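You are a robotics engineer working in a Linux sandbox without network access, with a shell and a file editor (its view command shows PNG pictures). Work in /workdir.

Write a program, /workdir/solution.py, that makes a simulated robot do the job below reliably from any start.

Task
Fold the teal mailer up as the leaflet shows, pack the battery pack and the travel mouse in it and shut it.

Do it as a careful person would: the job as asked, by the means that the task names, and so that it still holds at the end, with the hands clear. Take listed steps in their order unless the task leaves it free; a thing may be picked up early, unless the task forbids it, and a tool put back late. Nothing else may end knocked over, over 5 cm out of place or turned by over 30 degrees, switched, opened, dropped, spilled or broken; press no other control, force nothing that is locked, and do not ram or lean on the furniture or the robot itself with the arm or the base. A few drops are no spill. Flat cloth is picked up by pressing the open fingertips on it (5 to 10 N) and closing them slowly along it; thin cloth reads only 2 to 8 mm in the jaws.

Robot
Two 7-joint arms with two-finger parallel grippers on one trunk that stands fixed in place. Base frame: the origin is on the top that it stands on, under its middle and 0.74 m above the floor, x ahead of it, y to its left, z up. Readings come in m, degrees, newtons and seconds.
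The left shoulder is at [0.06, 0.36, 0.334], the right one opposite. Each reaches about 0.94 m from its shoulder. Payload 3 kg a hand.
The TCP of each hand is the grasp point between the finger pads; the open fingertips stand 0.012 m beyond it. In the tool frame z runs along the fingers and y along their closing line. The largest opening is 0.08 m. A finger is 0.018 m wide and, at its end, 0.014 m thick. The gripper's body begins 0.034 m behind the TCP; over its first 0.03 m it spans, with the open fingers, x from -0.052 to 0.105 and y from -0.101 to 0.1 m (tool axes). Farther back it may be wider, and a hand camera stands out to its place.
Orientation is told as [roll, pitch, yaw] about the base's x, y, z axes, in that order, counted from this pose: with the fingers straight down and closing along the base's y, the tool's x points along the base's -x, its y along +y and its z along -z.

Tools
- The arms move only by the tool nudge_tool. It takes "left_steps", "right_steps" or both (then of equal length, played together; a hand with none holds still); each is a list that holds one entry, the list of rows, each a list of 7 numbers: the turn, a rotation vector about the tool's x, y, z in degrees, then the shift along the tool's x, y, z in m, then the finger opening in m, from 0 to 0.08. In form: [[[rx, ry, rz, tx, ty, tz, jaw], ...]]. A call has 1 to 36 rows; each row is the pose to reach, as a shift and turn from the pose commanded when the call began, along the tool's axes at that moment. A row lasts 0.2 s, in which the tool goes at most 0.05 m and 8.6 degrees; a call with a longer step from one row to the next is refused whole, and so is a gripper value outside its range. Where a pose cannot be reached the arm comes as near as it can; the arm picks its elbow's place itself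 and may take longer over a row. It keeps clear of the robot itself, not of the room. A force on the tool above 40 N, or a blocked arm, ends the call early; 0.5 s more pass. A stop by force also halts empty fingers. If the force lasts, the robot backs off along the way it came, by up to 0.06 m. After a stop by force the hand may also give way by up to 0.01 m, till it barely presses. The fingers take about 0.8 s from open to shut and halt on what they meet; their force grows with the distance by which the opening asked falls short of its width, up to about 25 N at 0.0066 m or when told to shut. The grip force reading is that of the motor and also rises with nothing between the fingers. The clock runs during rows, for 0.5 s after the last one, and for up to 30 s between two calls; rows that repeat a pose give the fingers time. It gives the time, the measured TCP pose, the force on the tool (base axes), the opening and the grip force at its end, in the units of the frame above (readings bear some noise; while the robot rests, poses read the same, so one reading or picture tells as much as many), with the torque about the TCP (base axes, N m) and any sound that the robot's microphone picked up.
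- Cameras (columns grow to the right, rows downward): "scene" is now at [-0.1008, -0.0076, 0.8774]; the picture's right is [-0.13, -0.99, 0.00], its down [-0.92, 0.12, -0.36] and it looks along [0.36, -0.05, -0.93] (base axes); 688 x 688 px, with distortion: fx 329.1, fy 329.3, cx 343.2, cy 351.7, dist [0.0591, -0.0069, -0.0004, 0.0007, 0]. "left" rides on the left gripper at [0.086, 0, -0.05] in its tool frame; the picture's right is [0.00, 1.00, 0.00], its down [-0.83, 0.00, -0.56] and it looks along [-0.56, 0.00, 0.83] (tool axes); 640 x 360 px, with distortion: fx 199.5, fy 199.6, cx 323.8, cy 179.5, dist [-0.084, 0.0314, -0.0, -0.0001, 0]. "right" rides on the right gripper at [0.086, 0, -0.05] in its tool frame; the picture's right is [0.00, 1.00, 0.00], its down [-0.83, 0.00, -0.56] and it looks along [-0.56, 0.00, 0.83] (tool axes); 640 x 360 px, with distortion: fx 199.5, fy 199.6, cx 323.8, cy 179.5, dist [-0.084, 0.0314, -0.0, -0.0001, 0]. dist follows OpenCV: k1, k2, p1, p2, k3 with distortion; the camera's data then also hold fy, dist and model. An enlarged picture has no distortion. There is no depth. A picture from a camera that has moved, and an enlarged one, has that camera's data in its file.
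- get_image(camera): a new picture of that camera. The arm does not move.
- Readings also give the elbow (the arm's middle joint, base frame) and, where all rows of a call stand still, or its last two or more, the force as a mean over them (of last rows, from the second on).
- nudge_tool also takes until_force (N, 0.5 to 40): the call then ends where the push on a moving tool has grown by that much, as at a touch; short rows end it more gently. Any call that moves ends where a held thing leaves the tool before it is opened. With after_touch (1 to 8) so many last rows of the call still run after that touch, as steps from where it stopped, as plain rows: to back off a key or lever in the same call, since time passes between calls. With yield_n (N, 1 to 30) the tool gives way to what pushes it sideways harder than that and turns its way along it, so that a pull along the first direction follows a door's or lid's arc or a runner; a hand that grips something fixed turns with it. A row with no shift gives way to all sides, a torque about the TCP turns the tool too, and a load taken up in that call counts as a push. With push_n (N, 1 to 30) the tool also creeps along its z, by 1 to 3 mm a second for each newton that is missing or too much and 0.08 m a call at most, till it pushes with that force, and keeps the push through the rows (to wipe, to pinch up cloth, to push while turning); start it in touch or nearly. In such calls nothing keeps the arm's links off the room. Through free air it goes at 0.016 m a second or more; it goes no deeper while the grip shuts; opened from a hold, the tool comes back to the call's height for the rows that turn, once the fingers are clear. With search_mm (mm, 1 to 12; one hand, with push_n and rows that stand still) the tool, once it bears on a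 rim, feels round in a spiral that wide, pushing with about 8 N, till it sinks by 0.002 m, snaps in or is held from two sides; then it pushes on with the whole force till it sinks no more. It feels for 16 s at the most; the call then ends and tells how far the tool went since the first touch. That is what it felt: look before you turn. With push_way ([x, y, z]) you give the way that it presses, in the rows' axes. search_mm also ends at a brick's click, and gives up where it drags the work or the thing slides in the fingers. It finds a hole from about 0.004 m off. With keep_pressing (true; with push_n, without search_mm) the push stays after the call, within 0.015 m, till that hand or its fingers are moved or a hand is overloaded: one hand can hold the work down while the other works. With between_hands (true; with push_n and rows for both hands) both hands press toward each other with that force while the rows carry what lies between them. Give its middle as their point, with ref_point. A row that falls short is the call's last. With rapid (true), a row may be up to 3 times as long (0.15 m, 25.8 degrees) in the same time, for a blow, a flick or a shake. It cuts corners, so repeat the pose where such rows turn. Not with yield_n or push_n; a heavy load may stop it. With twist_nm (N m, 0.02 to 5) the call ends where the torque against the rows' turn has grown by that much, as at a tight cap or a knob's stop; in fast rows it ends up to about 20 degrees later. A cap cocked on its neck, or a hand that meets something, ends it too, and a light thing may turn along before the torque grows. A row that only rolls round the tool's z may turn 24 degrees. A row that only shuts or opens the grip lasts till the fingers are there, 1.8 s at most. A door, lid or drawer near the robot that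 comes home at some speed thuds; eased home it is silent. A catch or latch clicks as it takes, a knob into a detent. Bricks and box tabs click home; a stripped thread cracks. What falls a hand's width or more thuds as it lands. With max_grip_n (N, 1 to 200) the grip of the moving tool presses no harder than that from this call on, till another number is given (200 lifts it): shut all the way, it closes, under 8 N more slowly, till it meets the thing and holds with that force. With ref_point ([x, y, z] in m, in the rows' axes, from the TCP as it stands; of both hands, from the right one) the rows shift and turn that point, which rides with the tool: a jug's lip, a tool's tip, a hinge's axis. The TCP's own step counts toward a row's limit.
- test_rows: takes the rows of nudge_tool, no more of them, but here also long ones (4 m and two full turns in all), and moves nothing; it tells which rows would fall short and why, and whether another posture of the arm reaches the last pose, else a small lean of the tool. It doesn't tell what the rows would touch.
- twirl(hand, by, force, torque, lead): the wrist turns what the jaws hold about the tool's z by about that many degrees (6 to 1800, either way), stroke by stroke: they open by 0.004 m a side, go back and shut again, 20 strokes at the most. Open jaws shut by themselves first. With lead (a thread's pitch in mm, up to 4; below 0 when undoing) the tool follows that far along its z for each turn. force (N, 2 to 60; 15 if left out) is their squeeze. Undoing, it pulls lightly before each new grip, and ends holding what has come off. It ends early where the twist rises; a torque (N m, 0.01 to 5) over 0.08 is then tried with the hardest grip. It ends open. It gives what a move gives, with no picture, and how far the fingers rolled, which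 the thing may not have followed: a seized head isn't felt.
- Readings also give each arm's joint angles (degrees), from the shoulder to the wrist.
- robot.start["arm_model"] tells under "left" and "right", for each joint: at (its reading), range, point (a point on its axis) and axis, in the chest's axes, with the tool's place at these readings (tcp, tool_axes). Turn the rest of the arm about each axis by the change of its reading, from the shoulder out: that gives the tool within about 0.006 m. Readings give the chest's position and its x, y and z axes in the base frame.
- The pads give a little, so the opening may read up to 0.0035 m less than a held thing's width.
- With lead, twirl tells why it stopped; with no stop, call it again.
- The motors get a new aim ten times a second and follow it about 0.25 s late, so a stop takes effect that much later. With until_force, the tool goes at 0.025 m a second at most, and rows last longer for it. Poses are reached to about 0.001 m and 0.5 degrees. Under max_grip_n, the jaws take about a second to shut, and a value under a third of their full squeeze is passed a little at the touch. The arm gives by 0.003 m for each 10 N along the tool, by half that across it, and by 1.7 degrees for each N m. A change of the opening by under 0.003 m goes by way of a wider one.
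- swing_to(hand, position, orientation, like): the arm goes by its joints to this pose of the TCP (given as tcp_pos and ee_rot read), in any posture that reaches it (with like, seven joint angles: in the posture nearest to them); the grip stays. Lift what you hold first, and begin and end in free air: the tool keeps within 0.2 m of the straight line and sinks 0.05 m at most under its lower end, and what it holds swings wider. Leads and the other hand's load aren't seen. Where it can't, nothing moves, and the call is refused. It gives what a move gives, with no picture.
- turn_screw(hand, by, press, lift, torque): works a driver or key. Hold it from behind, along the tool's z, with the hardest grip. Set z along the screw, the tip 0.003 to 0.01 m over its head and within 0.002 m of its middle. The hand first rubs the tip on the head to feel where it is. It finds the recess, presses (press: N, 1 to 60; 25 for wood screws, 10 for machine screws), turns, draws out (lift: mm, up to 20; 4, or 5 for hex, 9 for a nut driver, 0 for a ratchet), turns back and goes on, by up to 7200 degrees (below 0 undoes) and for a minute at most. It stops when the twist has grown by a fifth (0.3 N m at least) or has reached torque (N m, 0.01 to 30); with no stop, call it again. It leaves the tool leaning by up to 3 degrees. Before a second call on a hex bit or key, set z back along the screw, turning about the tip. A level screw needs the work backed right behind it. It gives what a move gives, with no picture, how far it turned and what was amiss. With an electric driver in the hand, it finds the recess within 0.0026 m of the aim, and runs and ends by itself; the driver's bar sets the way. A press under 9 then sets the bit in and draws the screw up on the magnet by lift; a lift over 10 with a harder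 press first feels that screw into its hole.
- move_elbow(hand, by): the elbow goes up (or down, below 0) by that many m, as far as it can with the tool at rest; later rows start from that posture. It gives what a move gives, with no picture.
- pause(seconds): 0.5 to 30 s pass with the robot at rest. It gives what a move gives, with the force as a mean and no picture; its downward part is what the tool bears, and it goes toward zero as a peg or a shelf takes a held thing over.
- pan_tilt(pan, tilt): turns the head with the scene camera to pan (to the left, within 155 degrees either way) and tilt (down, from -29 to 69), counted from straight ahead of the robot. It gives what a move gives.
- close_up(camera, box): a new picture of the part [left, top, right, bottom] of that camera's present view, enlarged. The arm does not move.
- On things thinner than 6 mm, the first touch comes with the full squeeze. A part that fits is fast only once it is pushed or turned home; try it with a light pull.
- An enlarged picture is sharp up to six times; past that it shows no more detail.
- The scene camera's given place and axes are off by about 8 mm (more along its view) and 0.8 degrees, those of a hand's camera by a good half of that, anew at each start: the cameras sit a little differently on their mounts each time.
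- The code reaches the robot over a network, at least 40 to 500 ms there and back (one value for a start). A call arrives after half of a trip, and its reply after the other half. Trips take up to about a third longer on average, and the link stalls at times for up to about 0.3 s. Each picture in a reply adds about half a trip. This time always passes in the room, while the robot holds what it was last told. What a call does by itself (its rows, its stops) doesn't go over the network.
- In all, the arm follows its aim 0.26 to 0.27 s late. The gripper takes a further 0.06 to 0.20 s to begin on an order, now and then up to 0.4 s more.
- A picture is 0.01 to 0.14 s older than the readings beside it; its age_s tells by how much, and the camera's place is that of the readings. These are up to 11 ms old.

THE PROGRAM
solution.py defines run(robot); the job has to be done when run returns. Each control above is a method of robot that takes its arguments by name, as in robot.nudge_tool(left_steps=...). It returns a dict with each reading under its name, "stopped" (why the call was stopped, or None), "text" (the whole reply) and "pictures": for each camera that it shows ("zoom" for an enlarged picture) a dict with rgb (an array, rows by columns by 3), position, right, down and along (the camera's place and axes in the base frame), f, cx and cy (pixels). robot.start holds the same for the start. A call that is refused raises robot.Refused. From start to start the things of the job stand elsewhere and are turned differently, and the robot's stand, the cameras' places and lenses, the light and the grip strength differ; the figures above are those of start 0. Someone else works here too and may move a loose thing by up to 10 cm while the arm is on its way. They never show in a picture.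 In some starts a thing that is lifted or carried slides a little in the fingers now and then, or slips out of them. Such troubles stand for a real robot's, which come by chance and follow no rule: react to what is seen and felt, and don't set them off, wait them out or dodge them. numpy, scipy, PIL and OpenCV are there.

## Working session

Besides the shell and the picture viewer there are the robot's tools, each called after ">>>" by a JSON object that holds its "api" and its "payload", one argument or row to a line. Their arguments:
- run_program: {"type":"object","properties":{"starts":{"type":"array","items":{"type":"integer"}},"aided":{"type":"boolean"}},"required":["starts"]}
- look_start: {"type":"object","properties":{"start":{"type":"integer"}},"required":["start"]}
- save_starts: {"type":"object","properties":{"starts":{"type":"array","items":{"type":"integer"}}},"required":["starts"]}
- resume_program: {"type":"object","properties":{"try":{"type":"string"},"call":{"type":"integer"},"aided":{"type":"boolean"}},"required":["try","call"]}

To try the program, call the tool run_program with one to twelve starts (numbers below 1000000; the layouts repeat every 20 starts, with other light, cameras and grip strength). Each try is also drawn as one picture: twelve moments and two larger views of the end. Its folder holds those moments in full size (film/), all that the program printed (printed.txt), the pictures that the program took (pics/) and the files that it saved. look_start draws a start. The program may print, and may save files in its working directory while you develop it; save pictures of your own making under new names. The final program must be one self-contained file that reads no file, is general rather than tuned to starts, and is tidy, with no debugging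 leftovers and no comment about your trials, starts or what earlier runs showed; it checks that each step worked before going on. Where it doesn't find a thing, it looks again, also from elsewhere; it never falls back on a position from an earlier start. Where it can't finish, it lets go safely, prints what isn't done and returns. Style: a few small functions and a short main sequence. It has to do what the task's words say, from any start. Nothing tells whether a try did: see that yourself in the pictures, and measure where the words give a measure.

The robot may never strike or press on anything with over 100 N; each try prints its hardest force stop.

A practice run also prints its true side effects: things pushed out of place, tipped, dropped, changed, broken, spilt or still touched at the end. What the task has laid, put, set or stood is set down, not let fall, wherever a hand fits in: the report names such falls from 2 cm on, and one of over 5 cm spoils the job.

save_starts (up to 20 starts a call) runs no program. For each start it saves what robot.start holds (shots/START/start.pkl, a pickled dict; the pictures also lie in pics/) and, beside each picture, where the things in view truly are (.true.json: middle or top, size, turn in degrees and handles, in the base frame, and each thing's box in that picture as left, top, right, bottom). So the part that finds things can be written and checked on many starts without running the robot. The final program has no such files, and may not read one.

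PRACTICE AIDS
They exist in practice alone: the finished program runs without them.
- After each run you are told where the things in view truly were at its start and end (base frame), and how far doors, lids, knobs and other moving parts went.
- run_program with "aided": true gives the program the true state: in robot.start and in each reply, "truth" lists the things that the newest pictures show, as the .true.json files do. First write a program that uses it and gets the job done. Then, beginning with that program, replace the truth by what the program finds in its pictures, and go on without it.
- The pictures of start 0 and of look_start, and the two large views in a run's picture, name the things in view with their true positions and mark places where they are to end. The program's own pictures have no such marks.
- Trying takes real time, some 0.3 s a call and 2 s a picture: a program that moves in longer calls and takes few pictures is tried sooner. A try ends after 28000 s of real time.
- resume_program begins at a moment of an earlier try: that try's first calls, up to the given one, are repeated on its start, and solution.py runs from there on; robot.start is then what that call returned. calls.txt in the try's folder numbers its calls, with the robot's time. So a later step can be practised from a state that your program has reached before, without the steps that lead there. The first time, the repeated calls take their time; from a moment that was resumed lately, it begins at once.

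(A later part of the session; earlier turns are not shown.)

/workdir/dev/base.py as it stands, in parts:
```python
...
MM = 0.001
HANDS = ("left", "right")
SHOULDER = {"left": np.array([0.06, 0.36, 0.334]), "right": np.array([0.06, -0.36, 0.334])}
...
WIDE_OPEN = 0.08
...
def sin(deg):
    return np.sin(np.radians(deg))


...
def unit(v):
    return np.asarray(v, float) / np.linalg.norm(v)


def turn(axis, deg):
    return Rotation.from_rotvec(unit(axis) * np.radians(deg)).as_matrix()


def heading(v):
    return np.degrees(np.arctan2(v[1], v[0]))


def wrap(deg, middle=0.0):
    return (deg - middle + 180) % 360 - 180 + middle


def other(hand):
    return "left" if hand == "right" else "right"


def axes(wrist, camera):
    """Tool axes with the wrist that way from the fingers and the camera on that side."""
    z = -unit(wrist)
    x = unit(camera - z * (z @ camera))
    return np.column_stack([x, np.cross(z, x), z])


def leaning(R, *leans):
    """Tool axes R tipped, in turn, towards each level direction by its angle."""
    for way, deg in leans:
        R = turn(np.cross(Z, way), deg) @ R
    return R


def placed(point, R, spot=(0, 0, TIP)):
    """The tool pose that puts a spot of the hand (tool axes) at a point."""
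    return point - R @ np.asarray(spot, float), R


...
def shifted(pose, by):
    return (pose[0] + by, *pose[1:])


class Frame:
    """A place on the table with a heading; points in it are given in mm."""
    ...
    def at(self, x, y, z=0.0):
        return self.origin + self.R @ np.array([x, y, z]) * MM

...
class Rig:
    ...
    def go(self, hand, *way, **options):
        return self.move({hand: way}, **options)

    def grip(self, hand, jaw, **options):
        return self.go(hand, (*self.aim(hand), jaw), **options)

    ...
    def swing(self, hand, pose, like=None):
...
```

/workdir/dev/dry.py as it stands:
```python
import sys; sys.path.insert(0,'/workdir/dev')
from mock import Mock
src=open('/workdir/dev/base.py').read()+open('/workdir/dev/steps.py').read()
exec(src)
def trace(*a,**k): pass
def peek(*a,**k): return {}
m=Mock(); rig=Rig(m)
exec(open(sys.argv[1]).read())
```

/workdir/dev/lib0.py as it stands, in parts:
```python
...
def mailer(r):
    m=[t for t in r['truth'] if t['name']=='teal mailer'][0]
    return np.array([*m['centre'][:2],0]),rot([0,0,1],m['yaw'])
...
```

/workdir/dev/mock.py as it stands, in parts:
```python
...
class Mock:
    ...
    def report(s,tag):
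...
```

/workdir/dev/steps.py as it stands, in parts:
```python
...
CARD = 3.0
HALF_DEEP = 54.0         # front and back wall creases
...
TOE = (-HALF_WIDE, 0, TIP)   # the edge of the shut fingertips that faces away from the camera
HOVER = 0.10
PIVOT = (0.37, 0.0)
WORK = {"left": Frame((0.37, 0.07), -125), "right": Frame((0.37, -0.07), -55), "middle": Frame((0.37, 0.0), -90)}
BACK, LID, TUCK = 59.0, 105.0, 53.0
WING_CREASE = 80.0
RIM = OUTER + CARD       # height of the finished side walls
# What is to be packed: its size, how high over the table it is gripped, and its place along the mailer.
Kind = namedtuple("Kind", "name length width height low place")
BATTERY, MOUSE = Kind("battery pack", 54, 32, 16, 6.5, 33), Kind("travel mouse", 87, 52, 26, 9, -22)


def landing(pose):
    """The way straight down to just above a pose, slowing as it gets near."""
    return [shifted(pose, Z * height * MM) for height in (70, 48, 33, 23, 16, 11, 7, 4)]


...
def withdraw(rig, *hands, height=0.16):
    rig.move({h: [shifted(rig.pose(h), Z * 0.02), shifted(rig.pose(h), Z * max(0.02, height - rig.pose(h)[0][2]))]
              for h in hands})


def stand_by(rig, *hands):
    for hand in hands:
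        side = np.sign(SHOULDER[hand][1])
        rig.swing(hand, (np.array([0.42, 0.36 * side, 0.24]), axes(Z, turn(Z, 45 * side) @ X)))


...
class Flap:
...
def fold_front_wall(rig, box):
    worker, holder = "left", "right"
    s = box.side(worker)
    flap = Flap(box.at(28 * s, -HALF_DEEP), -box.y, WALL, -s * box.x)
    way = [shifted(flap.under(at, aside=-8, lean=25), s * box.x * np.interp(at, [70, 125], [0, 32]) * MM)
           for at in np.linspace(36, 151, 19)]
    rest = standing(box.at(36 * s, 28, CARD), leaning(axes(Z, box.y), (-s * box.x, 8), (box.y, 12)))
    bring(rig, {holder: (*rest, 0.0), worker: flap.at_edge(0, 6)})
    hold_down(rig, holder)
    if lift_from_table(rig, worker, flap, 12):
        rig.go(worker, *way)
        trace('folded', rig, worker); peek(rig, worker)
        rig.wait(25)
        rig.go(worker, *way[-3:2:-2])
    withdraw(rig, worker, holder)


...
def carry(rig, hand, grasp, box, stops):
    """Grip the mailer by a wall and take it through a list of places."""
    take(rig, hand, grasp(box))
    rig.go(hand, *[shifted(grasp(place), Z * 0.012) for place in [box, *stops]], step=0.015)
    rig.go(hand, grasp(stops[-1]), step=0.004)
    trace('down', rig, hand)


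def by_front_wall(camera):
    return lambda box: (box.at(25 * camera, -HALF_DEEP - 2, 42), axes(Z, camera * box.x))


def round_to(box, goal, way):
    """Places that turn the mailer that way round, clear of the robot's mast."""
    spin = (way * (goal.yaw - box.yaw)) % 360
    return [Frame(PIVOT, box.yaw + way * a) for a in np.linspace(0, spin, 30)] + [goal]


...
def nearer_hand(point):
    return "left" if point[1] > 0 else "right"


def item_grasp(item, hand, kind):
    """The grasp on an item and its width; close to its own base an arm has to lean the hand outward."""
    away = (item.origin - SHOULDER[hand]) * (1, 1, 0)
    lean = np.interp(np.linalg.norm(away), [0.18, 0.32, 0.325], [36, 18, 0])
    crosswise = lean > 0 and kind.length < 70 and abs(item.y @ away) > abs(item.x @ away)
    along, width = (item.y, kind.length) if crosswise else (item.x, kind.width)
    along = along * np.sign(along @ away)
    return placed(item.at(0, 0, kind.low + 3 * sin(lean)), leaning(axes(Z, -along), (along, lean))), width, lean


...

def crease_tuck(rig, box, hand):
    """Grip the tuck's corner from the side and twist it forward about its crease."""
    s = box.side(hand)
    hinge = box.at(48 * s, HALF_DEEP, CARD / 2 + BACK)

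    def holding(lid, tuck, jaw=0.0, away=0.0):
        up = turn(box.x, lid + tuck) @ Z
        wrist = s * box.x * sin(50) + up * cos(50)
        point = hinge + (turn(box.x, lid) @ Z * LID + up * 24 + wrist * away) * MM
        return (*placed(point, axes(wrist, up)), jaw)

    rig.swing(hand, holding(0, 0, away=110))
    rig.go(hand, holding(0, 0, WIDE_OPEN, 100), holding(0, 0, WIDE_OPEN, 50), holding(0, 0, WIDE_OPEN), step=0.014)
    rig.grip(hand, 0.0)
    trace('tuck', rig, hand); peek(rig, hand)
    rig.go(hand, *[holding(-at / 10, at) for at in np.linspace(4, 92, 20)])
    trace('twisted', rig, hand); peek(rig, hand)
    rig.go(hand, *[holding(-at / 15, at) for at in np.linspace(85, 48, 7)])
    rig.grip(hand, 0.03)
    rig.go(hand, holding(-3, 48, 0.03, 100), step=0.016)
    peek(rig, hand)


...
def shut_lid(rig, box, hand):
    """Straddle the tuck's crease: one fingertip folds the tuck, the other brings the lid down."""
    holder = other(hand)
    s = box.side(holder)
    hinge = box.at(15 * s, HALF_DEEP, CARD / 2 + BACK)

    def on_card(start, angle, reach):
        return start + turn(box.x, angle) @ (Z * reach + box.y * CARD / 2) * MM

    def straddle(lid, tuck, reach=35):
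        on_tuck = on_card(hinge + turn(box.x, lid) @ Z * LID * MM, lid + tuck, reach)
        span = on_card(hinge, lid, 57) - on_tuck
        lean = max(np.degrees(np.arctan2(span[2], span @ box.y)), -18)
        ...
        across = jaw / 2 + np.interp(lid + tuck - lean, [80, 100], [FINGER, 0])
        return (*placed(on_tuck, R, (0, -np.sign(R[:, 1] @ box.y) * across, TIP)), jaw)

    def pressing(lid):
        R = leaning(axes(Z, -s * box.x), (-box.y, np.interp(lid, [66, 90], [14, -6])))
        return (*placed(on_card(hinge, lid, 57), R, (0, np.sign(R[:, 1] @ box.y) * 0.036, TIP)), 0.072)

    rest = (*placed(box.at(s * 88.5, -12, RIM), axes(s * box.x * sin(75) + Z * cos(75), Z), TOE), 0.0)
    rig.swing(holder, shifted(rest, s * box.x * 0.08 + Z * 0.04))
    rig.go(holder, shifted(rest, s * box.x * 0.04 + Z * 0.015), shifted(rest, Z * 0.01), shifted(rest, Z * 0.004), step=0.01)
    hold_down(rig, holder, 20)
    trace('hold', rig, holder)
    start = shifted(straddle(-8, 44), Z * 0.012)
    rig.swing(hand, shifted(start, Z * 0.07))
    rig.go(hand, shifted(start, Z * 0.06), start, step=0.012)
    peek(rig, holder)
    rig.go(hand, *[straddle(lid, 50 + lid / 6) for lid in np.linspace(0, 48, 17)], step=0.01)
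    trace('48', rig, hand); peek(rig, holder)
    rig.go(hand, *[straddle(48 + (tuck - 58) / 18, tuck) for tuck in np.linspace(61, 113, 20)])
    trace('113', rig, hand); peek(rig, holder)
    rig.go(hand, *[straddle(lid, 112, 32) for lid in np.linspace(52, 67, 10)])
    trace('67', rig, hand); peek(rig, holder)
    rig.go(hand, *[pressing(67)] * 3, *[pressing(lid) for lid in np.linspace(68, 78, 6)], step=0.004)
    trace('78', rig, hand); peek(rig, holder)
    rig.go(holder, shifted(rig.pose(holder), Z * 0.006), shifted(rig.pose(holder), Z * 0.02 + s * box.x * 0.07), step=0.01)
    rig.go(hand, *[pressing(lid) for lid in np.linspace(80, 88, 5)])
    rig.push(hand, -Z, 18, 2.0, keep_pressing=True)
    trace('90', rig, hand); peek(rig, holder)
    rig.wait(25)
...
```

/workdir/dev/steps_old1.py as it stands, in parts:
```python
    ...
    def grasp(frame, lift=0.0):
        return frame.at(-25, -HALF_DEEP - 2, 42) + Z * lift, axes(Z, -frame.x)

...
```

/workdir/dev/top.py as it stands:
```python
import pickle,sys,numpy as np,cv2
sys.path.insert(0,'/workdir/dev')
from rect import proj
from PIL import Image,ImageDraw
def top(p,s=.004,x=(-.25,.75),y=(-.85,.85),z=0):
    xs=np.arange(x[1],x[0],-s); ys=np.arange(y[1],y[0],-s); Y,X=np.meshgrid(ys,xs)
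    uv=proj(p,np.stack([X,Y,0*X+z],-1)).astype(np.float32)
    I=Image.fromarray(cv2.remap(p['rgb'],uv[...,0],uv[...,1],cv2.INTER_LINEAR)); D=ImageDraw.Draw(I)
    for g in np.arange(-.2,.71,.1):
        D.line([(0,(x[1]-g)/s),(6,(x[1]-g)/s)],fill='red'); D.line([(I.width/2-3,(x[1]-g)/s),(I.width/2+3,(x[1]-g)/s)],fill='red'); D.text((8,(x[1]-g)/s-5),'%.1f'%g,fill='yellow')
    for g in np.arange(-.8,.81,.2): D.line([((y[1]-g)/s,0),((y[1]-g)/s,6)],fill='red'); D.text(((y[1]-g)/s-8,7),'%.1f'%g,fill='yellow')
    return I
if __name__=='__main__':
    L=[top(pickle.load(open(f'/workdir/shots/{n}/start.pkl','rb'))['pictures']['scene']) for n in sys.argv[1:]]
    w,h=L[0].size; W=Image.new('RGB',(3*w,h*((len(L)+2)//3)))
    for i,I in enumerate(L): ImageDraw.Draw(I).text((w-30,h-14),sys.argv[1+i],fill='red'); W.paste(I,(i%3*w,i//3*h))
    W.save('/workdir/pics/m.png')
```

```bash
cd /workdir; python - <<'E'
import re
s=open('dev/steps.py').read()
s=s.replace('''PIVOT = (0.37, 0.0)
WORK = {"left": Frame((0.37, 0.07), -125), "right": Frame((0.37, -0.07), -55), "middle": Frame((0.37, 0.0), -90)}
''','''SIDEWAYS = (19, 23, 0, 153, 106, 75, 3)    # a posture for a level hand that keeps the elbow in
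''')
s=s.replace('''WING_CREASE = 80.0
''','''WING_CREASE = 80.0
HINGE = (60.0, 60.2)     # y and z of the lid's crease once the walls are up
''')
s=s.replace('''def landing(pose):''','''def work_place(edge, hand=None):
    """Where the mailer is worked on: its lid out over the table's edge, the end for that hand turned forward."""
    side = np.sign(SHOULDER[hand][1]) if hand else 0
    return Frame((np.clip(edge - 0.10, 0.33, 0.37), 0.07 * side), -90 - 35 * side)


def landing(pose):''')
s=s.replace("Frame(PIVOT, box.yaw + way * a)","Frame((goal.origin[0], 0.0), box.yaw + way * a)")
s=s.replace('''    hinge = box.at(48 * s, HALF_DEEP, CARD / 2 + BACK)
''','''    hinge = box.at(48 * s, *HINGE)
''')
s=s.replace('''    rig.swing(hand, holding(0, 0, away=110))
    rig.go(hand, holding(0, 0, WIDE_OPEN, 100), holding(0, 0, WIDE_OPEN, 50), holding(0, 0, WIDE_OPEN), step=0.014)
''','''    rig.swing(hand, holding(-8, 0, away=110))
    rig.go(hand, *[holding(-8, 0, WIDE_OPEN, away) for away in (100, 50, 0)], step=0.014)
''')
s=s.replace("holding(-at / 10, at) for at in np.linspace(4, 92, 20)","holding(-8, at) for at in np.linspace(4, 92, 20)")
s=s.replace("holding(-at / 15, at) for at in np.linspace(85, 48, 7)","holding(-8, at) for at in np.linspace(85, 48, 7)")
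s=s.replace("holding(-3, 48, 0.03, 100)","holding(-8, 48, 0.03, 100)")
s=s.replace("hinge = box.at(15 * s, HALF_DEEP, CARD / 2 + BACK)","hinge = box.at(15 * s, HINGE[0] - 2, HINGE[1])")
s=s.replace("rig.swing(holder, shifted(rest, s * box.x * 0.08 + Z * 0.04))","rig.swing(holder, shifted(rest, s * box.x * 0.08 + Z * 0.04), SIDEWAYS)")
s=s.replace("np.linspace(61, 113, 20)","np.linspace(61, 109, 18)").replace("straddle(lid, 112, 32)","straddle(lid, 108, 32)")
open('dev/steps.py','w').write(s)
E
cat > dev/d2.py <<'E'
LAY={0:(.306,-.037,110),1:(.37,-.121,101),2:(.335,-.029,127),3:(.29,-.15,68),4:(.32,-.143,96),5:(.372,-.025,92),7:(.274,.008,102),8:(.313,-.104,91),9:(.257,-.142,111),10:(.255,-.092,103),11:(.266,-.035,61),12:(.277,-.026,120),13:(.331,-.098,126),15:(.3,.21,75),16:(.213,-.109,78),17:(.305,-.087,103),18:(.28,-.054,87),19:(.344,-.028,117)}
for n,(x,y,yaw) in LAY.items():
    box=Frame((x,y),yaw); stand_by(rig,*HANDS); m.log=[]; m.frames=[]
    fold_front_wall(rig,box); m.report(f'{n} fw'); stand_by(rig,'left'); m.log=[]
    carry(rig,'right',by_front_wall(-1),box,round_to(box,work_place(.42 if n in(4,15,16) else .47,'right'),-1)); m.report('   carry')
E
python dev/dry.py dev/d2.py
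```

```text
0 fw       t  67 n16 | l err0 q4<146 q5 -7..56 q6 14..48 q7 -163..-109 ey0.29 | r err0 q4<170 q5 -75..-8 q6 -21..9 q7 41..106 ey0.33 gap9
   carry   t  87 n23 | r err0 q4<159 q5 -0..16 q6 7..29 q7 -66..97 ey0.29 gap1000
1 fw       t 154 n39 | l err0 q4<124 q5 -7..36 q6 27..62 q7 -152..-117 ey0.23 | r err0 q4<172 q5 -0..12 q6 -20..9 q7 18..33 ey0.34 gap9
   carry   t 175 n46 | r err0 q4<159 q5 -1..15 q6 7..28 q7 -70..98 ey0.31 gap1000
2 fw       t 242 n62 | l err0 q4<149 q5 -3..71 q6 12..45 q7 -162..-100 ey0.30 | r err0 q4<165 q5 27..76 q6 -19..12 q7 -52..-3 ey0.31 gap9
   carry   t 262 n69 | r err0 q4<159 q5 -0..18 q6 7..31 q7 -82..96 ey0.27 gap213
3 fw       t 329 n85 | l err0 q4<115 q5 -10..22 q6 32..66 q7 -164..-135 ey0.19 | r err80 q4<172 q5 -53..-35 q6 -22..22 q7 105..118 ey0.42 gap9
   carry   t 350 n92 | r err0 q4<171 q5 -1..12 q6 2..25 q7 -37..101 ey0.36 gap1000
4 fw       t 417 n108 | l err0 q4<126 q5 -7..36 q6 27..62 q7 -152..-116 ey0.22 | r err0 q4<171 q5 -119..-82 q6 16..43 q7 95..118 ey0.55 gap9
   carry   t 438 n115 | r err0 q4<164 q5 -1..15 q6 5..26 q7 -64..103 ey0.34 gap1000
5 fw       t 505 n131 | l err0 q4<132 q5 -11..31 q6 22..56 q7 -165..-127 ey0.26 | r err0 q4<158 q5 -26..-12 q6 -9..13 q7 63..74 ey0.29 gap9
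   carry   t 524 n138 | r err0 q4<159 q5 -0..15 q6 7..31 q7 -52..99 ey0.28 gap220
7 fw       t 592 n154 | l err0 q4<152 q5 -10..54 q6 10..45 q7 -171..-114 ey0.31 | r err0 q4<162 q5 -51..-24 q6 -12..13 q7 74..100 ey0.31 gap9
   carry   t 612 n161 | r err0 q4<159 q5 -0..16 q6 7..29 q7 -59..98 ey0.28 gap242
8 fw       t 679 n177 | l err0 q4<130 q5 -8..35 q6 24..58 q7 -159..-121 ey0.23 | r err0 q4<169 q5 -73..-47 q6 -32..31 q7 92..118 ey0.46 gap9
   carry   t 699 n184 | r err0 q4<159 q5 -0..14 q6 7..26 q7 -54..99 ey0.33 gap1000
9 fw       t 767 n200 | l err0 q4<138 q5 -3..57 q6 17..51 q7 -150..-100 ey0.25 | r err149 q4<167 q5 26..159 q6 -24..8 q7 -117..11 ey0.36 gap9
   carry   t 788 n207 | r err0 q4<168 q5 -0..16 q6 3..25 q7 -71..97 ey0.35 gap1000
10 fw      t 855 n223 | l err0 q4<143 q5 -6..54 q6 16..50 q7 -159..-108 ey0.27 | r err95 q4<172 q5 -73..-39 q6 -32..20 q7 74..108 ey0.43 gap9
   carry   t 876 n230 | r err0 q4<163 q5 -0..16 q6 6..26 q7 -60..98 ey0.34 gap1000
11 fw      t 943 n246 | l err0 q4<135 q5 -15..21 q6 20..52 q7 -176..-139 ey0.24 | r err27 q4<161 q5 -32..2 q6 -3..21 q7 99..118 ey0.28 gap9
   carry   t 964 n253 | r err0 q4<162 q5 -0..12 q6 6..26 q7 -19..101 ey0.33 gap245
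12 fw      t1031 n269 | l err0 q4<155 q5 -4..75 q6 8..42 q7 -167..-101 ey0.32 | r err0 q4<173 q5 1..8 q6 -19..9 q7 24..32 ey0.34 gap9
   carry   t1051 n276 | r err0 q4<159 q5 -0..18 q6 7..29 q7 -76..97 ey0.29 gap226
13 fw      t1118 n292 | l err0 q4<141 q5 -2..65 q6 13..48 q7 -151..-96 ey0.27 | r err0 q4<173 q5 43..125 q6 1..17 q7 -100..-21 ey0.33 gap9
   carry   t1139 n299 | r err0 q4<159 q5 -0..18 q6 7..28 q7 -86..96 ey0.30 gap227
15 fw      t1206 n315 | l err0 q4<158 q5 -21..20 q6 5..45 q7 -192..-145 ey0.34 | r err0 q4<120 q5 -21..-15 q6 22..35 q7 99..105 ey0.16 gap9
   carry   t1228 n322 | r err0 q4<164 q5 0..13 q6 5..40 q7 -30..104 ey0.25 gap71
16 fw      t1295 n338 | l err0 q4<135 q5 -10..36 q6 20..55 q7 -163..-122 ey0.23 | r err98 q4<173 q5 -51..-33 q6 -21..25 q7 111..118 ey0.42 gap9
   carry   t1316 n345 | r err69 q4<172 q5 -54..10 q6 3..35 q7 -27..106 ey0.39 gap1000
17 fw      t1383 n361 | l err0 q4<138 q5 -7..46 q6 19..53 q7 -157..-112 ey0.26 | r err61 q4<172 q5 -84..77 q6 -26..0 q7 -19..111 ey0.34 gap9
   carry   t1403 n368 | r err0 q4<159 q5 -0..16 q6 7..27 q7 -62..98 ey0.32 gap1000
18 fw      t1471 n384 | l err0 q4<139 q5 -10..37 q6 18..52 q7 -166..-123 ey0.26 | r err0 q4<171 q5 -65..-8 q6 -17..29 q7 75..118 ey0.40 gap9
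   carry   t1491 n391 | r err0 q4<159 q5 -0..14 q6 7..27 q7 -45..99 ey0.32 gap1000
19 fw      t1558 n407 | l err0 q4<145 q5 -6..57 q6 15..49 q7 -161..-108 ey0.29 | r err0 q4<164 q5 6..32 q6 -15..10 q7 -1..22 ey0.31 gap9
   carry   t1577 n414 | r err0 q4<159 q5 -0..17 q6 7..31 q7 -73..97 ey0.27 gap274
```

```bash
cd /workdir; python dev/top.py 0 1 3 4 6 9 11 14 15 16 18 7
```

```text
(no output)
```

View /workdir/pics/m.png

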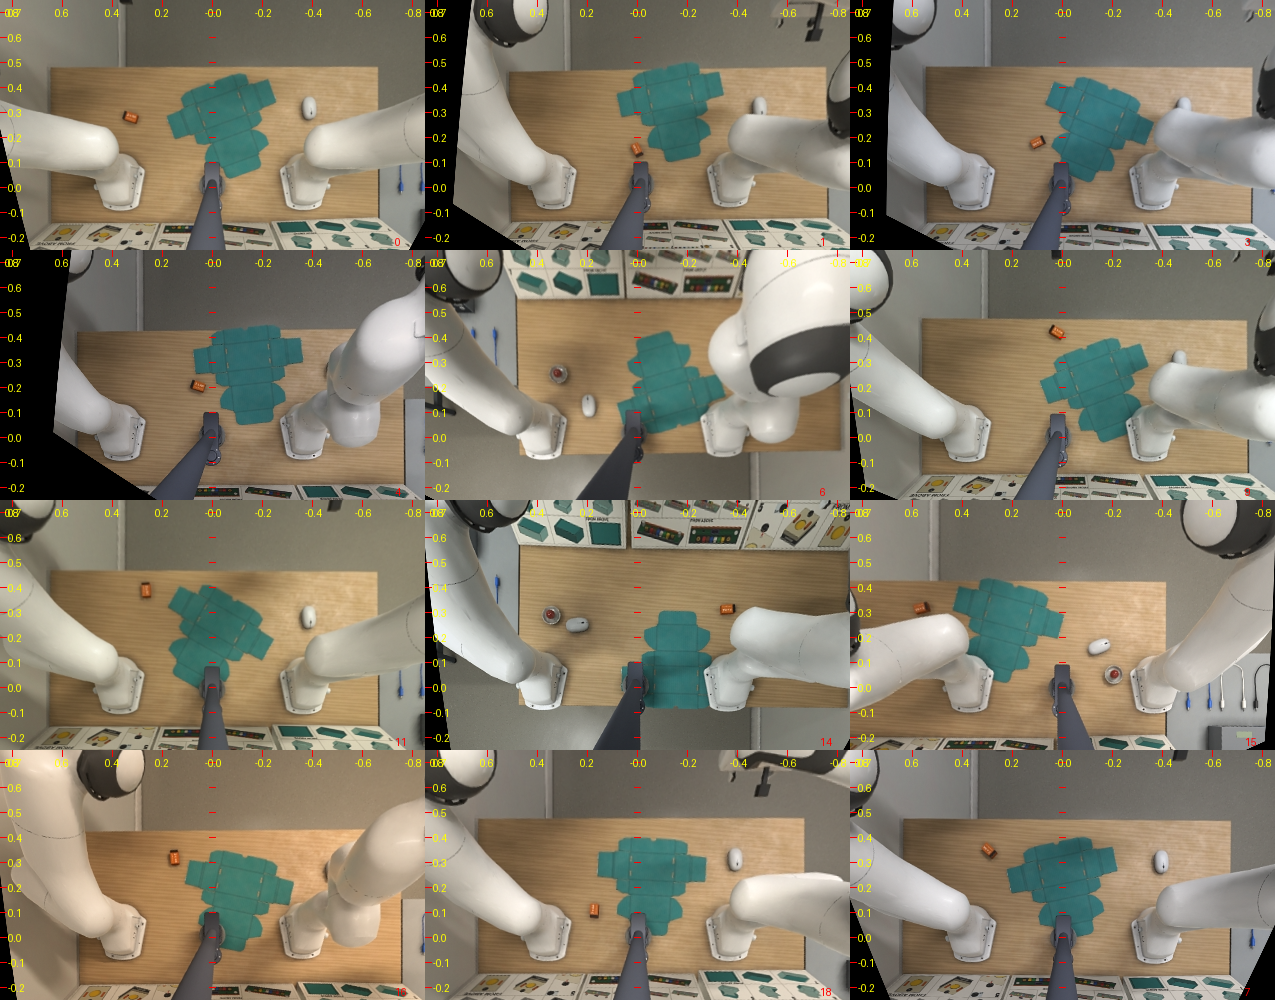

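```bash
cd /workdir; python - <<'E'
import pickle
p=pickle.load(open('runs/006_start8/z0.pkl','rb')); print({k:(v if k!='rgb' else v.shape) for k,v in p.items() if k!='truth'})
s=open('dev/steps.py').read()
s=s.replace('''    worker, holder = "left", "right"
    s = box.side(worker)
''','''    worker = nearer_hand(box.at(0, 28))
    holder, s = other(worker), box.side(worker)
''')
s=s.replace("Frame((goal.origin[0], 0.0), box.yaw + way * a)","Frame(PIVOT, box.yaw + way * a)")
s=s.replace("HOVER = 0.10\n","HOVER = 0.10\nPIVOT = np.array([0.37, 0.0, 0.0])     # where the blank is turned round\nNEAREST = 0.325          # a wrist any closer to its own base than this is cramped\n")
a=s.index("def item_grasp("); b=s.index("def crease_tuck")
s=s[:a]+'''def item_grasps(item, kind, crosswise=False):
    """The grasps on an item, handiest first; close to its own base an arm has to lean the hand outward."""
    found = []
    for hand in HANDS:
        away = (item.origin - SHOULDER[hand]) * (1, 1, 0)
        for quarter in range(0, 4, 2 if crosswise or kind.length > 70 else 1):
            camera = turn(Z, 90 * quarter) @ item.x
            leans = [a for a in (0, *range(16, 42, 4)) if np.linalg.norm(away - camera * 0.21 * sin(a)) > NEAREST]
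            roll = wrap(np.sign(SHOULDER[hand][1]) * (heading(-camera) - heading(away)), -45)
            if not leans or not -170 < roll < 100 or np.linalg.norm(away) > 0.64:
                continue
            R = leaning(axes(Z, camera), (-camera, leans[0]))
            pose = placed(item.at(0, 0, kind.low + 3 * sin(leans[0])), R)
            corners = pose[0] + np.array([[0, 0.1, -0.07], [0, -0.1, -0.07], [0.1, 0, -0.06]]) @ R.T
            crowding = max(0.0, 0.15 - np.linalg.norm(corners[:, :2], axis=1).min())
            cost = leans[0] + abs(roll) / 6 + 5 * (quarter % 2) + 600 * crowding + 60 * (hand != nearer_hand(item.origin))
            found.append((cost, Grasp(hand, pose, kind.length if quarter % 2 else kind.width, leans[0])))
    return [grasp for _, grasp in sorted(found, key=lambda entry: entry[0])]


def pick(rig, grasp):
    hand, pose, back = grasp.hand, grasp.pose, -grasp.pose[1][:, 2]
    rig.swing(hand, shifted(pose, back * HOVER))
    rig.grip(hand, WIDE_OPEN)
    peek(rig, hand)
    rig.go(hand, *[shifted(pose, back * h * MM) for h in (50, 30, 16, 7, 0)])
    rig.grip(hand, 0.0)
    trace('item', rig, hand)


def parking_spot(hand, edge, taken):
    """A place beside the work area from where that hand can take an item upright."""
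    side = np.sign(SHOULDER[hand][1])
    spots = [SHOULDER[hand] * (1, 1, 0) + turn(Z, side * bearing) @ X * (NEAREST + 0.008) for bearing in (2, 14, 26)]
    return max(spots, key=lambda spot: min(0.11, 0.09 + edge - spot[0], *np.linalg.norm(taken - spot, axis=1)))


def shift_item(rig, item, grasp, goal):
    """Move an item low over the table, round the arm's base, to a handier place."""
    hand, base = grasp.hand, SHOULDER[grasp.hand] * (1, 1, 0)
    start, end = item.origin - base, goal - base
    further = unit(start) * np.linalg.norm(end) - start

    def along(part):
        R = turn(Z, part * wrap(heading(end) - heading(start)))
        return base + R @ (grasp.pose[0] - base + further * part), R @ grasp.pose[1]

    rig.go(hand, *[shifted(along(part), Z * 0.014) for part in np.linspace(0, 1, 9)], step=0.02)
    rig.go(hand, shifted(along(1), Z * 0.5 * MM), step=0.004)
    trace('shifted', rig, hand)
    rig.grip(hand, WIDE_OPEN)
    withdraw(rig, hand)


def pack(rig, box, grasp, kind):
    """Set the item that is held by its long sides down in the mailer."""
    hand = grasp.hand
    inside = placed(box.at(kind.place, 2, CARD + 9 + kind.low), axes(Z, -box.y))
    beside = placed(box.at(box.side(hand) * 215, -20, 34 + kind.low), inside[1])
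    over = shifted(inside, Z * 0.06)
    rig.go(hand, shifted(grasp.pose, Z * 0.034), beside, shifted(beside, Z * 0.038), shifted(over, -box.y * 0.02), over, step=0.02)
    peek(rig, hand)
    rig.go(hand, shifted(inside, Z * 0.01), inside, step=0.008)
    trace('in', rig, hand)
    rig.grip(hand, kind.width * MM + 0.005)
    rig.go(hand, shifted(inside, Z * 0.07), shifted(inside, Z * 0.08 - box.y * 0.03),
           shifted(inside, Z * 0.08 + box.side(hand) * box.x * 0.17 - box.y * 0.02), step=0.016)


'''+s[b:]
s=s.replace('''BATTERY, MOUSE =''','''Grasp = namedtuple("Grasp", "hand pose width lean")
BATTERY, MOUSE =''')
open('dev/steps.py','w').write(s)
E
cat > dev/d2.py <<'E'
LAY={0:(.306,-.037,110),1:(.37,-.121,101),2:(.335,-.029,127),3:(.29,-.15,68),4:(.32,-.143,96),5:(.372,-.025,92),7:(.274,.008,102),8:(.313,-.104,91),9:(.257,-.142,111),10:(.255,-.092,103),11:(.266,-.035,61),12:(.277,-.026,120),13:(.331,-.098,126),15:(.3,.21,75),16:(.213,-.109,78),17:(.305,-.087,103),18:(.28,-.054,87),19:(.344,-.028,117)}
for n,(x,y,yaw) in LAY.items():
    box=Frame((x,y),yaw); stand_by(rig,*HANDS); m.log=[]; m.frames=[]
    fold_front_wall(rig,box); m.report(f'{n} fw'); stand_by(rig,*HANDS); m.log=[]
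    carry(rig,'left',by_front_wall(1),box,round_to(box,work_place(.42 if n in(4,15,16) else .47,'right'),-1)); m.report('   carry')
E
python dev/dry.py dev/d2.py
cat > dev/d3.py <<'E'
import json,glob
for n in range(20):
    T={}
    for f in glob.glob(f'/workdir/shots/{n}/**/*.true.json',recursive=True):
        j=json.load(open(f)); j=j if isinstance(j,list) else j.get('things',j)
        for t in j: T[t['name']]=t
    for kind in (BATTERY,MOUSE):
        if kind.name not in T: continue
        t=T[kind.name]; item=Frame(t['centre'],t['yaw']+90*(kind is MOUSE)); G=item_grasps(item,kind)
        if not G: print(n,kind.name,'NONE'); continue
        g=G[0]; stand_by(rig,*HANDS); m.log=[]; m.frames=[]
        pick(rig,g); shift_item(rig,item,g,parking_spot(g.hand,.47,np.array([[0,0,0]]))); m.report(f"{n} {kind.name[0]} {t['centre'][:2]} d{np.linalg.norm(item.origin-PIVOT):.2f} {g.hand[0]} w{g.width} l{g.lean}")
E
python dev/dry.py dev/d3.py
```

```text
{'position': array([ 0.2557, -0.0311,  0.3698]), 'right': array([-0.0058,  1.    ,  0.0046]), 'down': array([1.    , 0.0058, 0.0048]), 'along': array([ 0.0048,  0.0046, -1.    ]), 'f': 730.4, 'cx': 606.2, 'cy': 540.4, 'age_s': 0.026, 'rgb': (358, 640, 3)}
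0 fw       t  67 n16 | l err0 q4<150 q5 -36..-26 q6 5..24 q7 106..118 ey0.26 | r err0 q4<141 q5 -16..22 q6 16..48 q7 -179..-139 ey0.28 gap9
   carry   t  90 n24 | l err0 q4<146 q5 -17..1 q6 15..30 q7 -168..-19 ey0.28 gap153
1 fw       t 157 n40 | l err0 q4<133 q5 -22..-16 q6 11..26 q7 86..94 ey0.20 | r err0 q4<141 q5 -18..19 q6 15..47 q7 -182..-142 ey0.31 gap9
   carry   t 181 n48 | l err0 q4<139 q5 -16..1 q6 19..38 q7 -168..-28 ey0.23 gap150
2 fw       t 248 n64 | l err0 q4<145 q5 -25..-20 q6 10..28 q7 116..118 ey0.24 | r err0 q4<133 q5 -17..13 q6 21..52 q7 -185..-152 ey0.25 gap9
   carry   t 271 n72 | l err0 q4<147 q5 -18..1 q6 14..29 q7 -167..-5 ey0.28 gap153
3 fw       t 338 n88 | l err0 q4<141 q5 -10..-8 q6 2..18 q7 55..58 ey0.21 | r err0 q4<165 q5 -15..56 q6 1..37 q7 -184..-118 ey0.36 gap9
   carry   t 362 n96 | l err0 q4<136 q5 -12..1 q6 21..39 q7 -170..-52 ey0.21 gap81
4 fw       t 429 n112 | l err0 q4<134 q5 -23..-16 q6 11..26 q7 87..95 ey0.20 | r err0 q4<153 q5 -19..26 q6 9..43 q7 -183..-136 ey0.33 gap9
   carry   t 453 n120 | l err0 q4<138 q5 -15..1 q6 20..37 q7 -168..-28 ey0.23 gap145
5 fw       t 520 n136 | l err0 q4<150 q5 -22..-17 q6 -3..17 q7 73..80 ey0.26 | r err0 q4<136 q5 -13..27 q6 20..53 q7 -171..-132 ey0.28 gap9
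   carry   t 543 n144 | l err0 q4<137 q5 -15..0 q6 20..33 q7 -169..-44 ey0.26 gap153
7 fw       t 610 n160 | l err0 q4<152 q5 -10..54 q6 10..45 q7 -171..-114 ey0.31 | r err0 q4<162 q5 -51..-24 q6 -12..13 q7 74..100 ey0.31 gap9
   carry   t 633 n168 | l err0 q4<154 q5 -16..1 q6 11..27 q7 -168..-28 ey0.30 gap153
8 fw       t 700 n184 | l err0 q4<143 q5 -24..-18 q6 4..21 q7 83..91 ey0.23 | r err0 q4<152 q5 -17..32 q6 9..43 q7 -179..-130 ey0.32 gap9
   carry   t 724 n192 | l err0 q4<137 q5 -15..1 q6 20..35 q7 -169..-34 ey0.23 gap153
9 fw       t 791 n208 | l err0 q4<135 q5 -25..-20 q6 16..32 q7 112..118 ey0.20 | r err0 q4<160 q5 -21..25 q6 5..43 q7 -188..-139 ey0.34 gap9
   carry   t 815 n216 | l err0 q4<141 q5 -17..1 q6 18..33 q7 -168..-7 ey0.23 gap153
10 fw      t 883 n232 | l err0 q4<145 q5 -35..-25 q6 8..26 q7 106..118 ey0.23 | r err0 q4<157 q5 -18..31 q6 7..41 q7 -182..-131 ey0.32 gap9
   carry   t 906 n240 | l err0 q4<141 q5 -16..1 q6 17..31 q7 -168..-17 ey0.25 gap153
11 fw      t 974 n256 | l err0 q4<164 q5 -15..-4 q6 -13..10 q7 43..51 ey0.30 | r err0 q4<163 q5 -7..78 q6 3..39 q7 -176..-104 ey0.35 gap9
   carry   t 997 n264 | l err0 q4<141 q5 -12..1 q6 17..31 q7 -171..-63 ey0.26 gap153
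12 fw      t1064 n280 | l err0 q4<152 q5 -26..-10 q6 5..27 q7 109..118 ey0.26 | r err0 q4<142 q5 -17..19 q6 16..47 q7 -181..-142 ey0.27 gap9
   carry   t1087 n288 | l err0 q4<153 q5 -18..1 q6 11..28 q7 -167..-7 ey0.30 gap153
13 fw      t1155 n304 | l err0 q4<134 q5 -22..-17 q6 17..33 q7 116..118 ey0.20 | r err0 q4<142 q5 -20..12 q6 15..50 q7 -190..-153 ey0.29 gap9
   carry   t1178 n312 | l err0 q4<144 q5 -18..1 q6 17..32 q7 -167..-1 ey0.25 gap153
15 fw      t1245 n328 | l err0 q4<158 q5 -21..20 q6 5..45 q7 -192..-145 ey0.34 | r err0 q4<120 q5 -21..-15 q6 22..35 q7 99..105 ey0.16 gap9
   carry   t1270 n336 | l err0 q4<169 q5 -13..0 q6 3..25 q7 -169..-61 ey0.36 gap71
16 fw      t1337 n352 | l err0 q4<150 q5 -26..-21 q6 -0..19 q7 83..91 ey0.24 | r err0 q4<172 q5 -13..66 q6 -3..35 q7 -188..-115 ey0.38 gap9
   carry   t1362 n360 | l err0 q4<137 q5 -13..1 q6 19..32 q7 -169..-37 ey0.23 gap169
17 fw      t1429 n376 | l err0 q4<143 q5 -32..-22 q6 7..24 q7 99..109 ey0.23 | r err0 q4<149 q5 -18..25 q6 12..44 q7 -181..-136 ey0.31 gap9
   carry   t1453 n384 | l err0 q4<140 q5 -16..1 q6 19..32 q7 -168..-23 ey0.25 gap153
18 fw      t1520 n400 | l err0 q4<154 q5 -32..-22 q6 -3..17 q7 83..95 ey0.26 | r err0 q4<154 q5 -14..43 q6 9..44 q7 -176..-122 ey0.32 gap9
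   carry   t1543 n408 | l err0 q4<141 q5 -14..1 q6 17..31 q7 -169..-38 ey0.26 gap153
19 fw      t1610 n424 | l err0 q4<146 q5 -34..-26 q6 7..25 q7 107..118 ey0.25 | r err0 q4<133 q5 -16..16 q6 21..50 q7 -181..-146 ey0.26 gap9
   carry   t1633 n432 | l err0 q4<144 q5 -17..0 q6 16..30 q7 -168..-16 ey0.28 gap153
0 b [0.272, 0.32] d0.33 l w54 l32 t  20 n10 | l err0 q4<164 q5 -5..-2 q6 35..67 q7 -4..-1 ey0.36 gap1000
0 t [0.305, -0.38] d0.39 r w52 l24 t  39 n20 | r err0 q4<165 q5 -8..-4 q6 27..58 q7 -6..-2 ey0.37 gap1000
1 b [0.143, 0.017] d0.23 l w32 l0 t  62 n30 | l err0 q4<168 q5 -6..17 q6 -1..30 q7 -90..-73 ey0.38 gap1000
1 t [0.305, -0.48] d0.48 r w52 l20 t  81 n40 | r err0 q4<164 q5 -23..-11 q6 23..52 q7 -20..-8 ey0.42 gap1000
2 b [0.412, 0.182] d0.19 l w32 l0 t 102 n50 | l err0 q4<168 q5 -3..7 q6 -1..30 q7 33..41 ey0.37 gap1000
2 t [0.305, -0.38] d0.39 r w52 l24 t 121 n60 | r err0 q4<165 q5 -8..-4 q6 27..58 q7 -6..-2 ey0.37 gap1000
3 b [0.174, 0.094] d0.22 l w32 l16 t 144 n70 | l err0 q4<163 q5 -1..9 q6 20..49 q7 -5..2 ey0.37 gap1000
3 t [0.305, -0.48] d0.48 r w52 l20 t 163 n80 | r err0 q4<164 q5 -23..-11 q6 23..52 q7 -20..-8 ey0.42 gap1000
4 b [0.199, 0.056] d0.18 l w32 l0 t 186 n90 | l err0 q4<168 q5 -5..13 q6 -1..30 q7 -53..-40 ey0.37 gap1000
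4 t [0.255, -0.48] d0.49 r w52 l36 t 207 n100 | r err0 q4<161 q5 -25..-15 q6 39..68 q7 -17..-5 ey0.41 gap1000
5 b [0.228, 0.159] d0.21 l w54 l24 t 228 n110 | l err0 q4<164 q5 15..30 q6 26..55 q7 8..23 ey0.37 gap1000
5 t [0.305, -0.38] d0.39 r w52 l24 t 247 n120 | r err0 q4<165 q5 -8..-4 q6 27..58 q7 -6..-2 ey0.37 gap1000
6 b [0.279, -0.453] d0.46 r w54 l28 t 267 n130 | r err0 q4<164 q5 11..19 q6 31..61 q7 4..14 ey0.44 gap1000
6 t [0.115, 0.177] d0.31 r w52 l0 t 293 n141 | r err0 q4<168 q5 -8..19 q6 -0..32 q7 66..86 ey0.38 gap208
7 b [0.344, 0.294] d0.30 l w54 l16 t 312 n151 | l err0 q4<163 q5 -21..-10 q6 19..48 q7 -19..-9 ey0.36 gap1000
7 t [0.305, -0.38] d0.39 r w52 l24 t 332 n161 | r err0 q4<165 q5 -8..-4 q6 27..58 q7 -6..-2 ey0.37 gap1000
8 b [0.291, 0.206] d0.22 l w32 l16 t 353 n171 | l err0 q4<165 q5 -2..3 q6 19..49 q7 -5..-1 ey0.36 gap1000
8 t [0.305, -0.48] d0.48 r w52 l20 t 372 n181 | r err0 q4<164 q5 -23..-11 q6 23..52 q7 -20..-8 ey0.42 gap1000
9 b [0.416, 0.007] d0.05 l w54 l0 t 395 n191 | l err0 q4<168 q5 -5..12 q6 -1..30 q7 5..17 ey0.37 gap209
9 t [0.301, -0.479] d0.48 r w52 l20 t 414 n201 | r err0 q4<164 q5 -23..-11 q6 23..52 q7 -19..-7 ey0.42 gap1000
10 b [0.289, 0.181] d0.20 l w32 l16 t 435 n211 | l err0 q4<163 q5 9..24 q6 19..47 q7 8..21 ey0.37 gap1000
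10 t [0.305, -0.43] d0.43 r w52 l24 t 454 n221 | r err0 q4<164 q5 -15..-9 q6 28..57 q7 -12..-5 ey0.39 gap1000
11 b [0.392, 0.258] d0.26 l w32 l0 t 474 n231 | l err0 q4<168 q5 -2..4 q6 -1..30 q7 18..22 ey0.36 gap1000
11 t [0.287, -0.378] d0.39 r w52 l28 t 493 n241 | r err0 q4<165 q5 -7..-4 q6 31..63 q7 -5..-1 ey0.37 gap1000
12 battery pack NONE
12 t [0.305, -0.38] d0.39 r w52 l24 t 513 n251 | r err0 q4<165 q5 -8..-4 q6 27..58 q7 -6..-2 ey0.37 gap1000
13 b [0.352, 0.16] d0.16 l w32 l0 t 534 n261 | l err0 q4<168 q5 -3..8 q6 -1..30 q7 -5..3 ey0.37 gap1000
13 t [0.305, -0.48] d0.48 r w52 l20 t 553 n271 | r err0 q4<164 q5 -23..-11 q6 23..52 q7 -20..-8 ey0.42 gap1000
14 b [0.305, -0.357] d0.36 r w54 l24 t 572 n281 | r err0 q4<165 q5 -2..-1 q6 27..58 q7 -2..-1 ey0.36 gap1000
14 t [0.238, 0.229] d0.26 l w52 l40 t 593 n291 | l err0 q4<161 q5 -29..-18 q6 42..70 q7 -19..-5 ey0.34 gap1000
15 b [0.312, 0.546] d0.55 l w54 l16 t 614 n301 | l err0 q4<159 q5 -17..-6 q6 21..48 q7 -15..-5 ey0.45 gap1000
15 t [0.164, -0.145] d0.25 r w52 l32 t 637 n311 | r err0 q4<163 q5 -32..-19 q6 34..62 q7 -22..-6 ey0.35 gap1000
16 b [0.313, 0.149] d0.16 l w32 l0 t 658 n321 | l err0 q4<169 q5 -3..8 q6 -2..30 q7 39..47 ey0.37 gap1000
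16 t [0.255, -0.48] d0.49 r w52 l36 t 679 n331 | r err0 q4<161 q5 -25..-15 q6 39..68 q7 -17..-5 ey0.41 gap1000
17 b [0.339, 0.166] d0.17 l w32 l0 t 700 n341 | l err0 q4<168 q5 -3..8 q6 -1..30 q7 19..27 ey0.37 gap1000
17 t [0.305, -0.48] d0.48 r w52 l20 t 719 n351 | r err0 q4<164 q5 -23..-11 q6 23..52 q7 -20..-8 ey0.42 gap1000
18 b [0.104, 0.174] d0.32 r w54 l0 t 745 n362 | r err0 q4<168 q5 -7..20 q6 -1..32 q7 -15..4 ey0.38 gap218
18 t [0.305, -0.38] d0.39 r w52 l24 t 764 n372 | r err0 q4<165 q5 -8..-4 q6 27..58 q7 -6..-2 ey0.37 gap1000
19 b [0.414, 0.239] d0.24 l w32 l0 t 784 n382 | l err0 q4<168 q5 -2..5 q6 -1..30 q7 -48..-43 ey0.37 gap1000
19 travel mouse NONE
```

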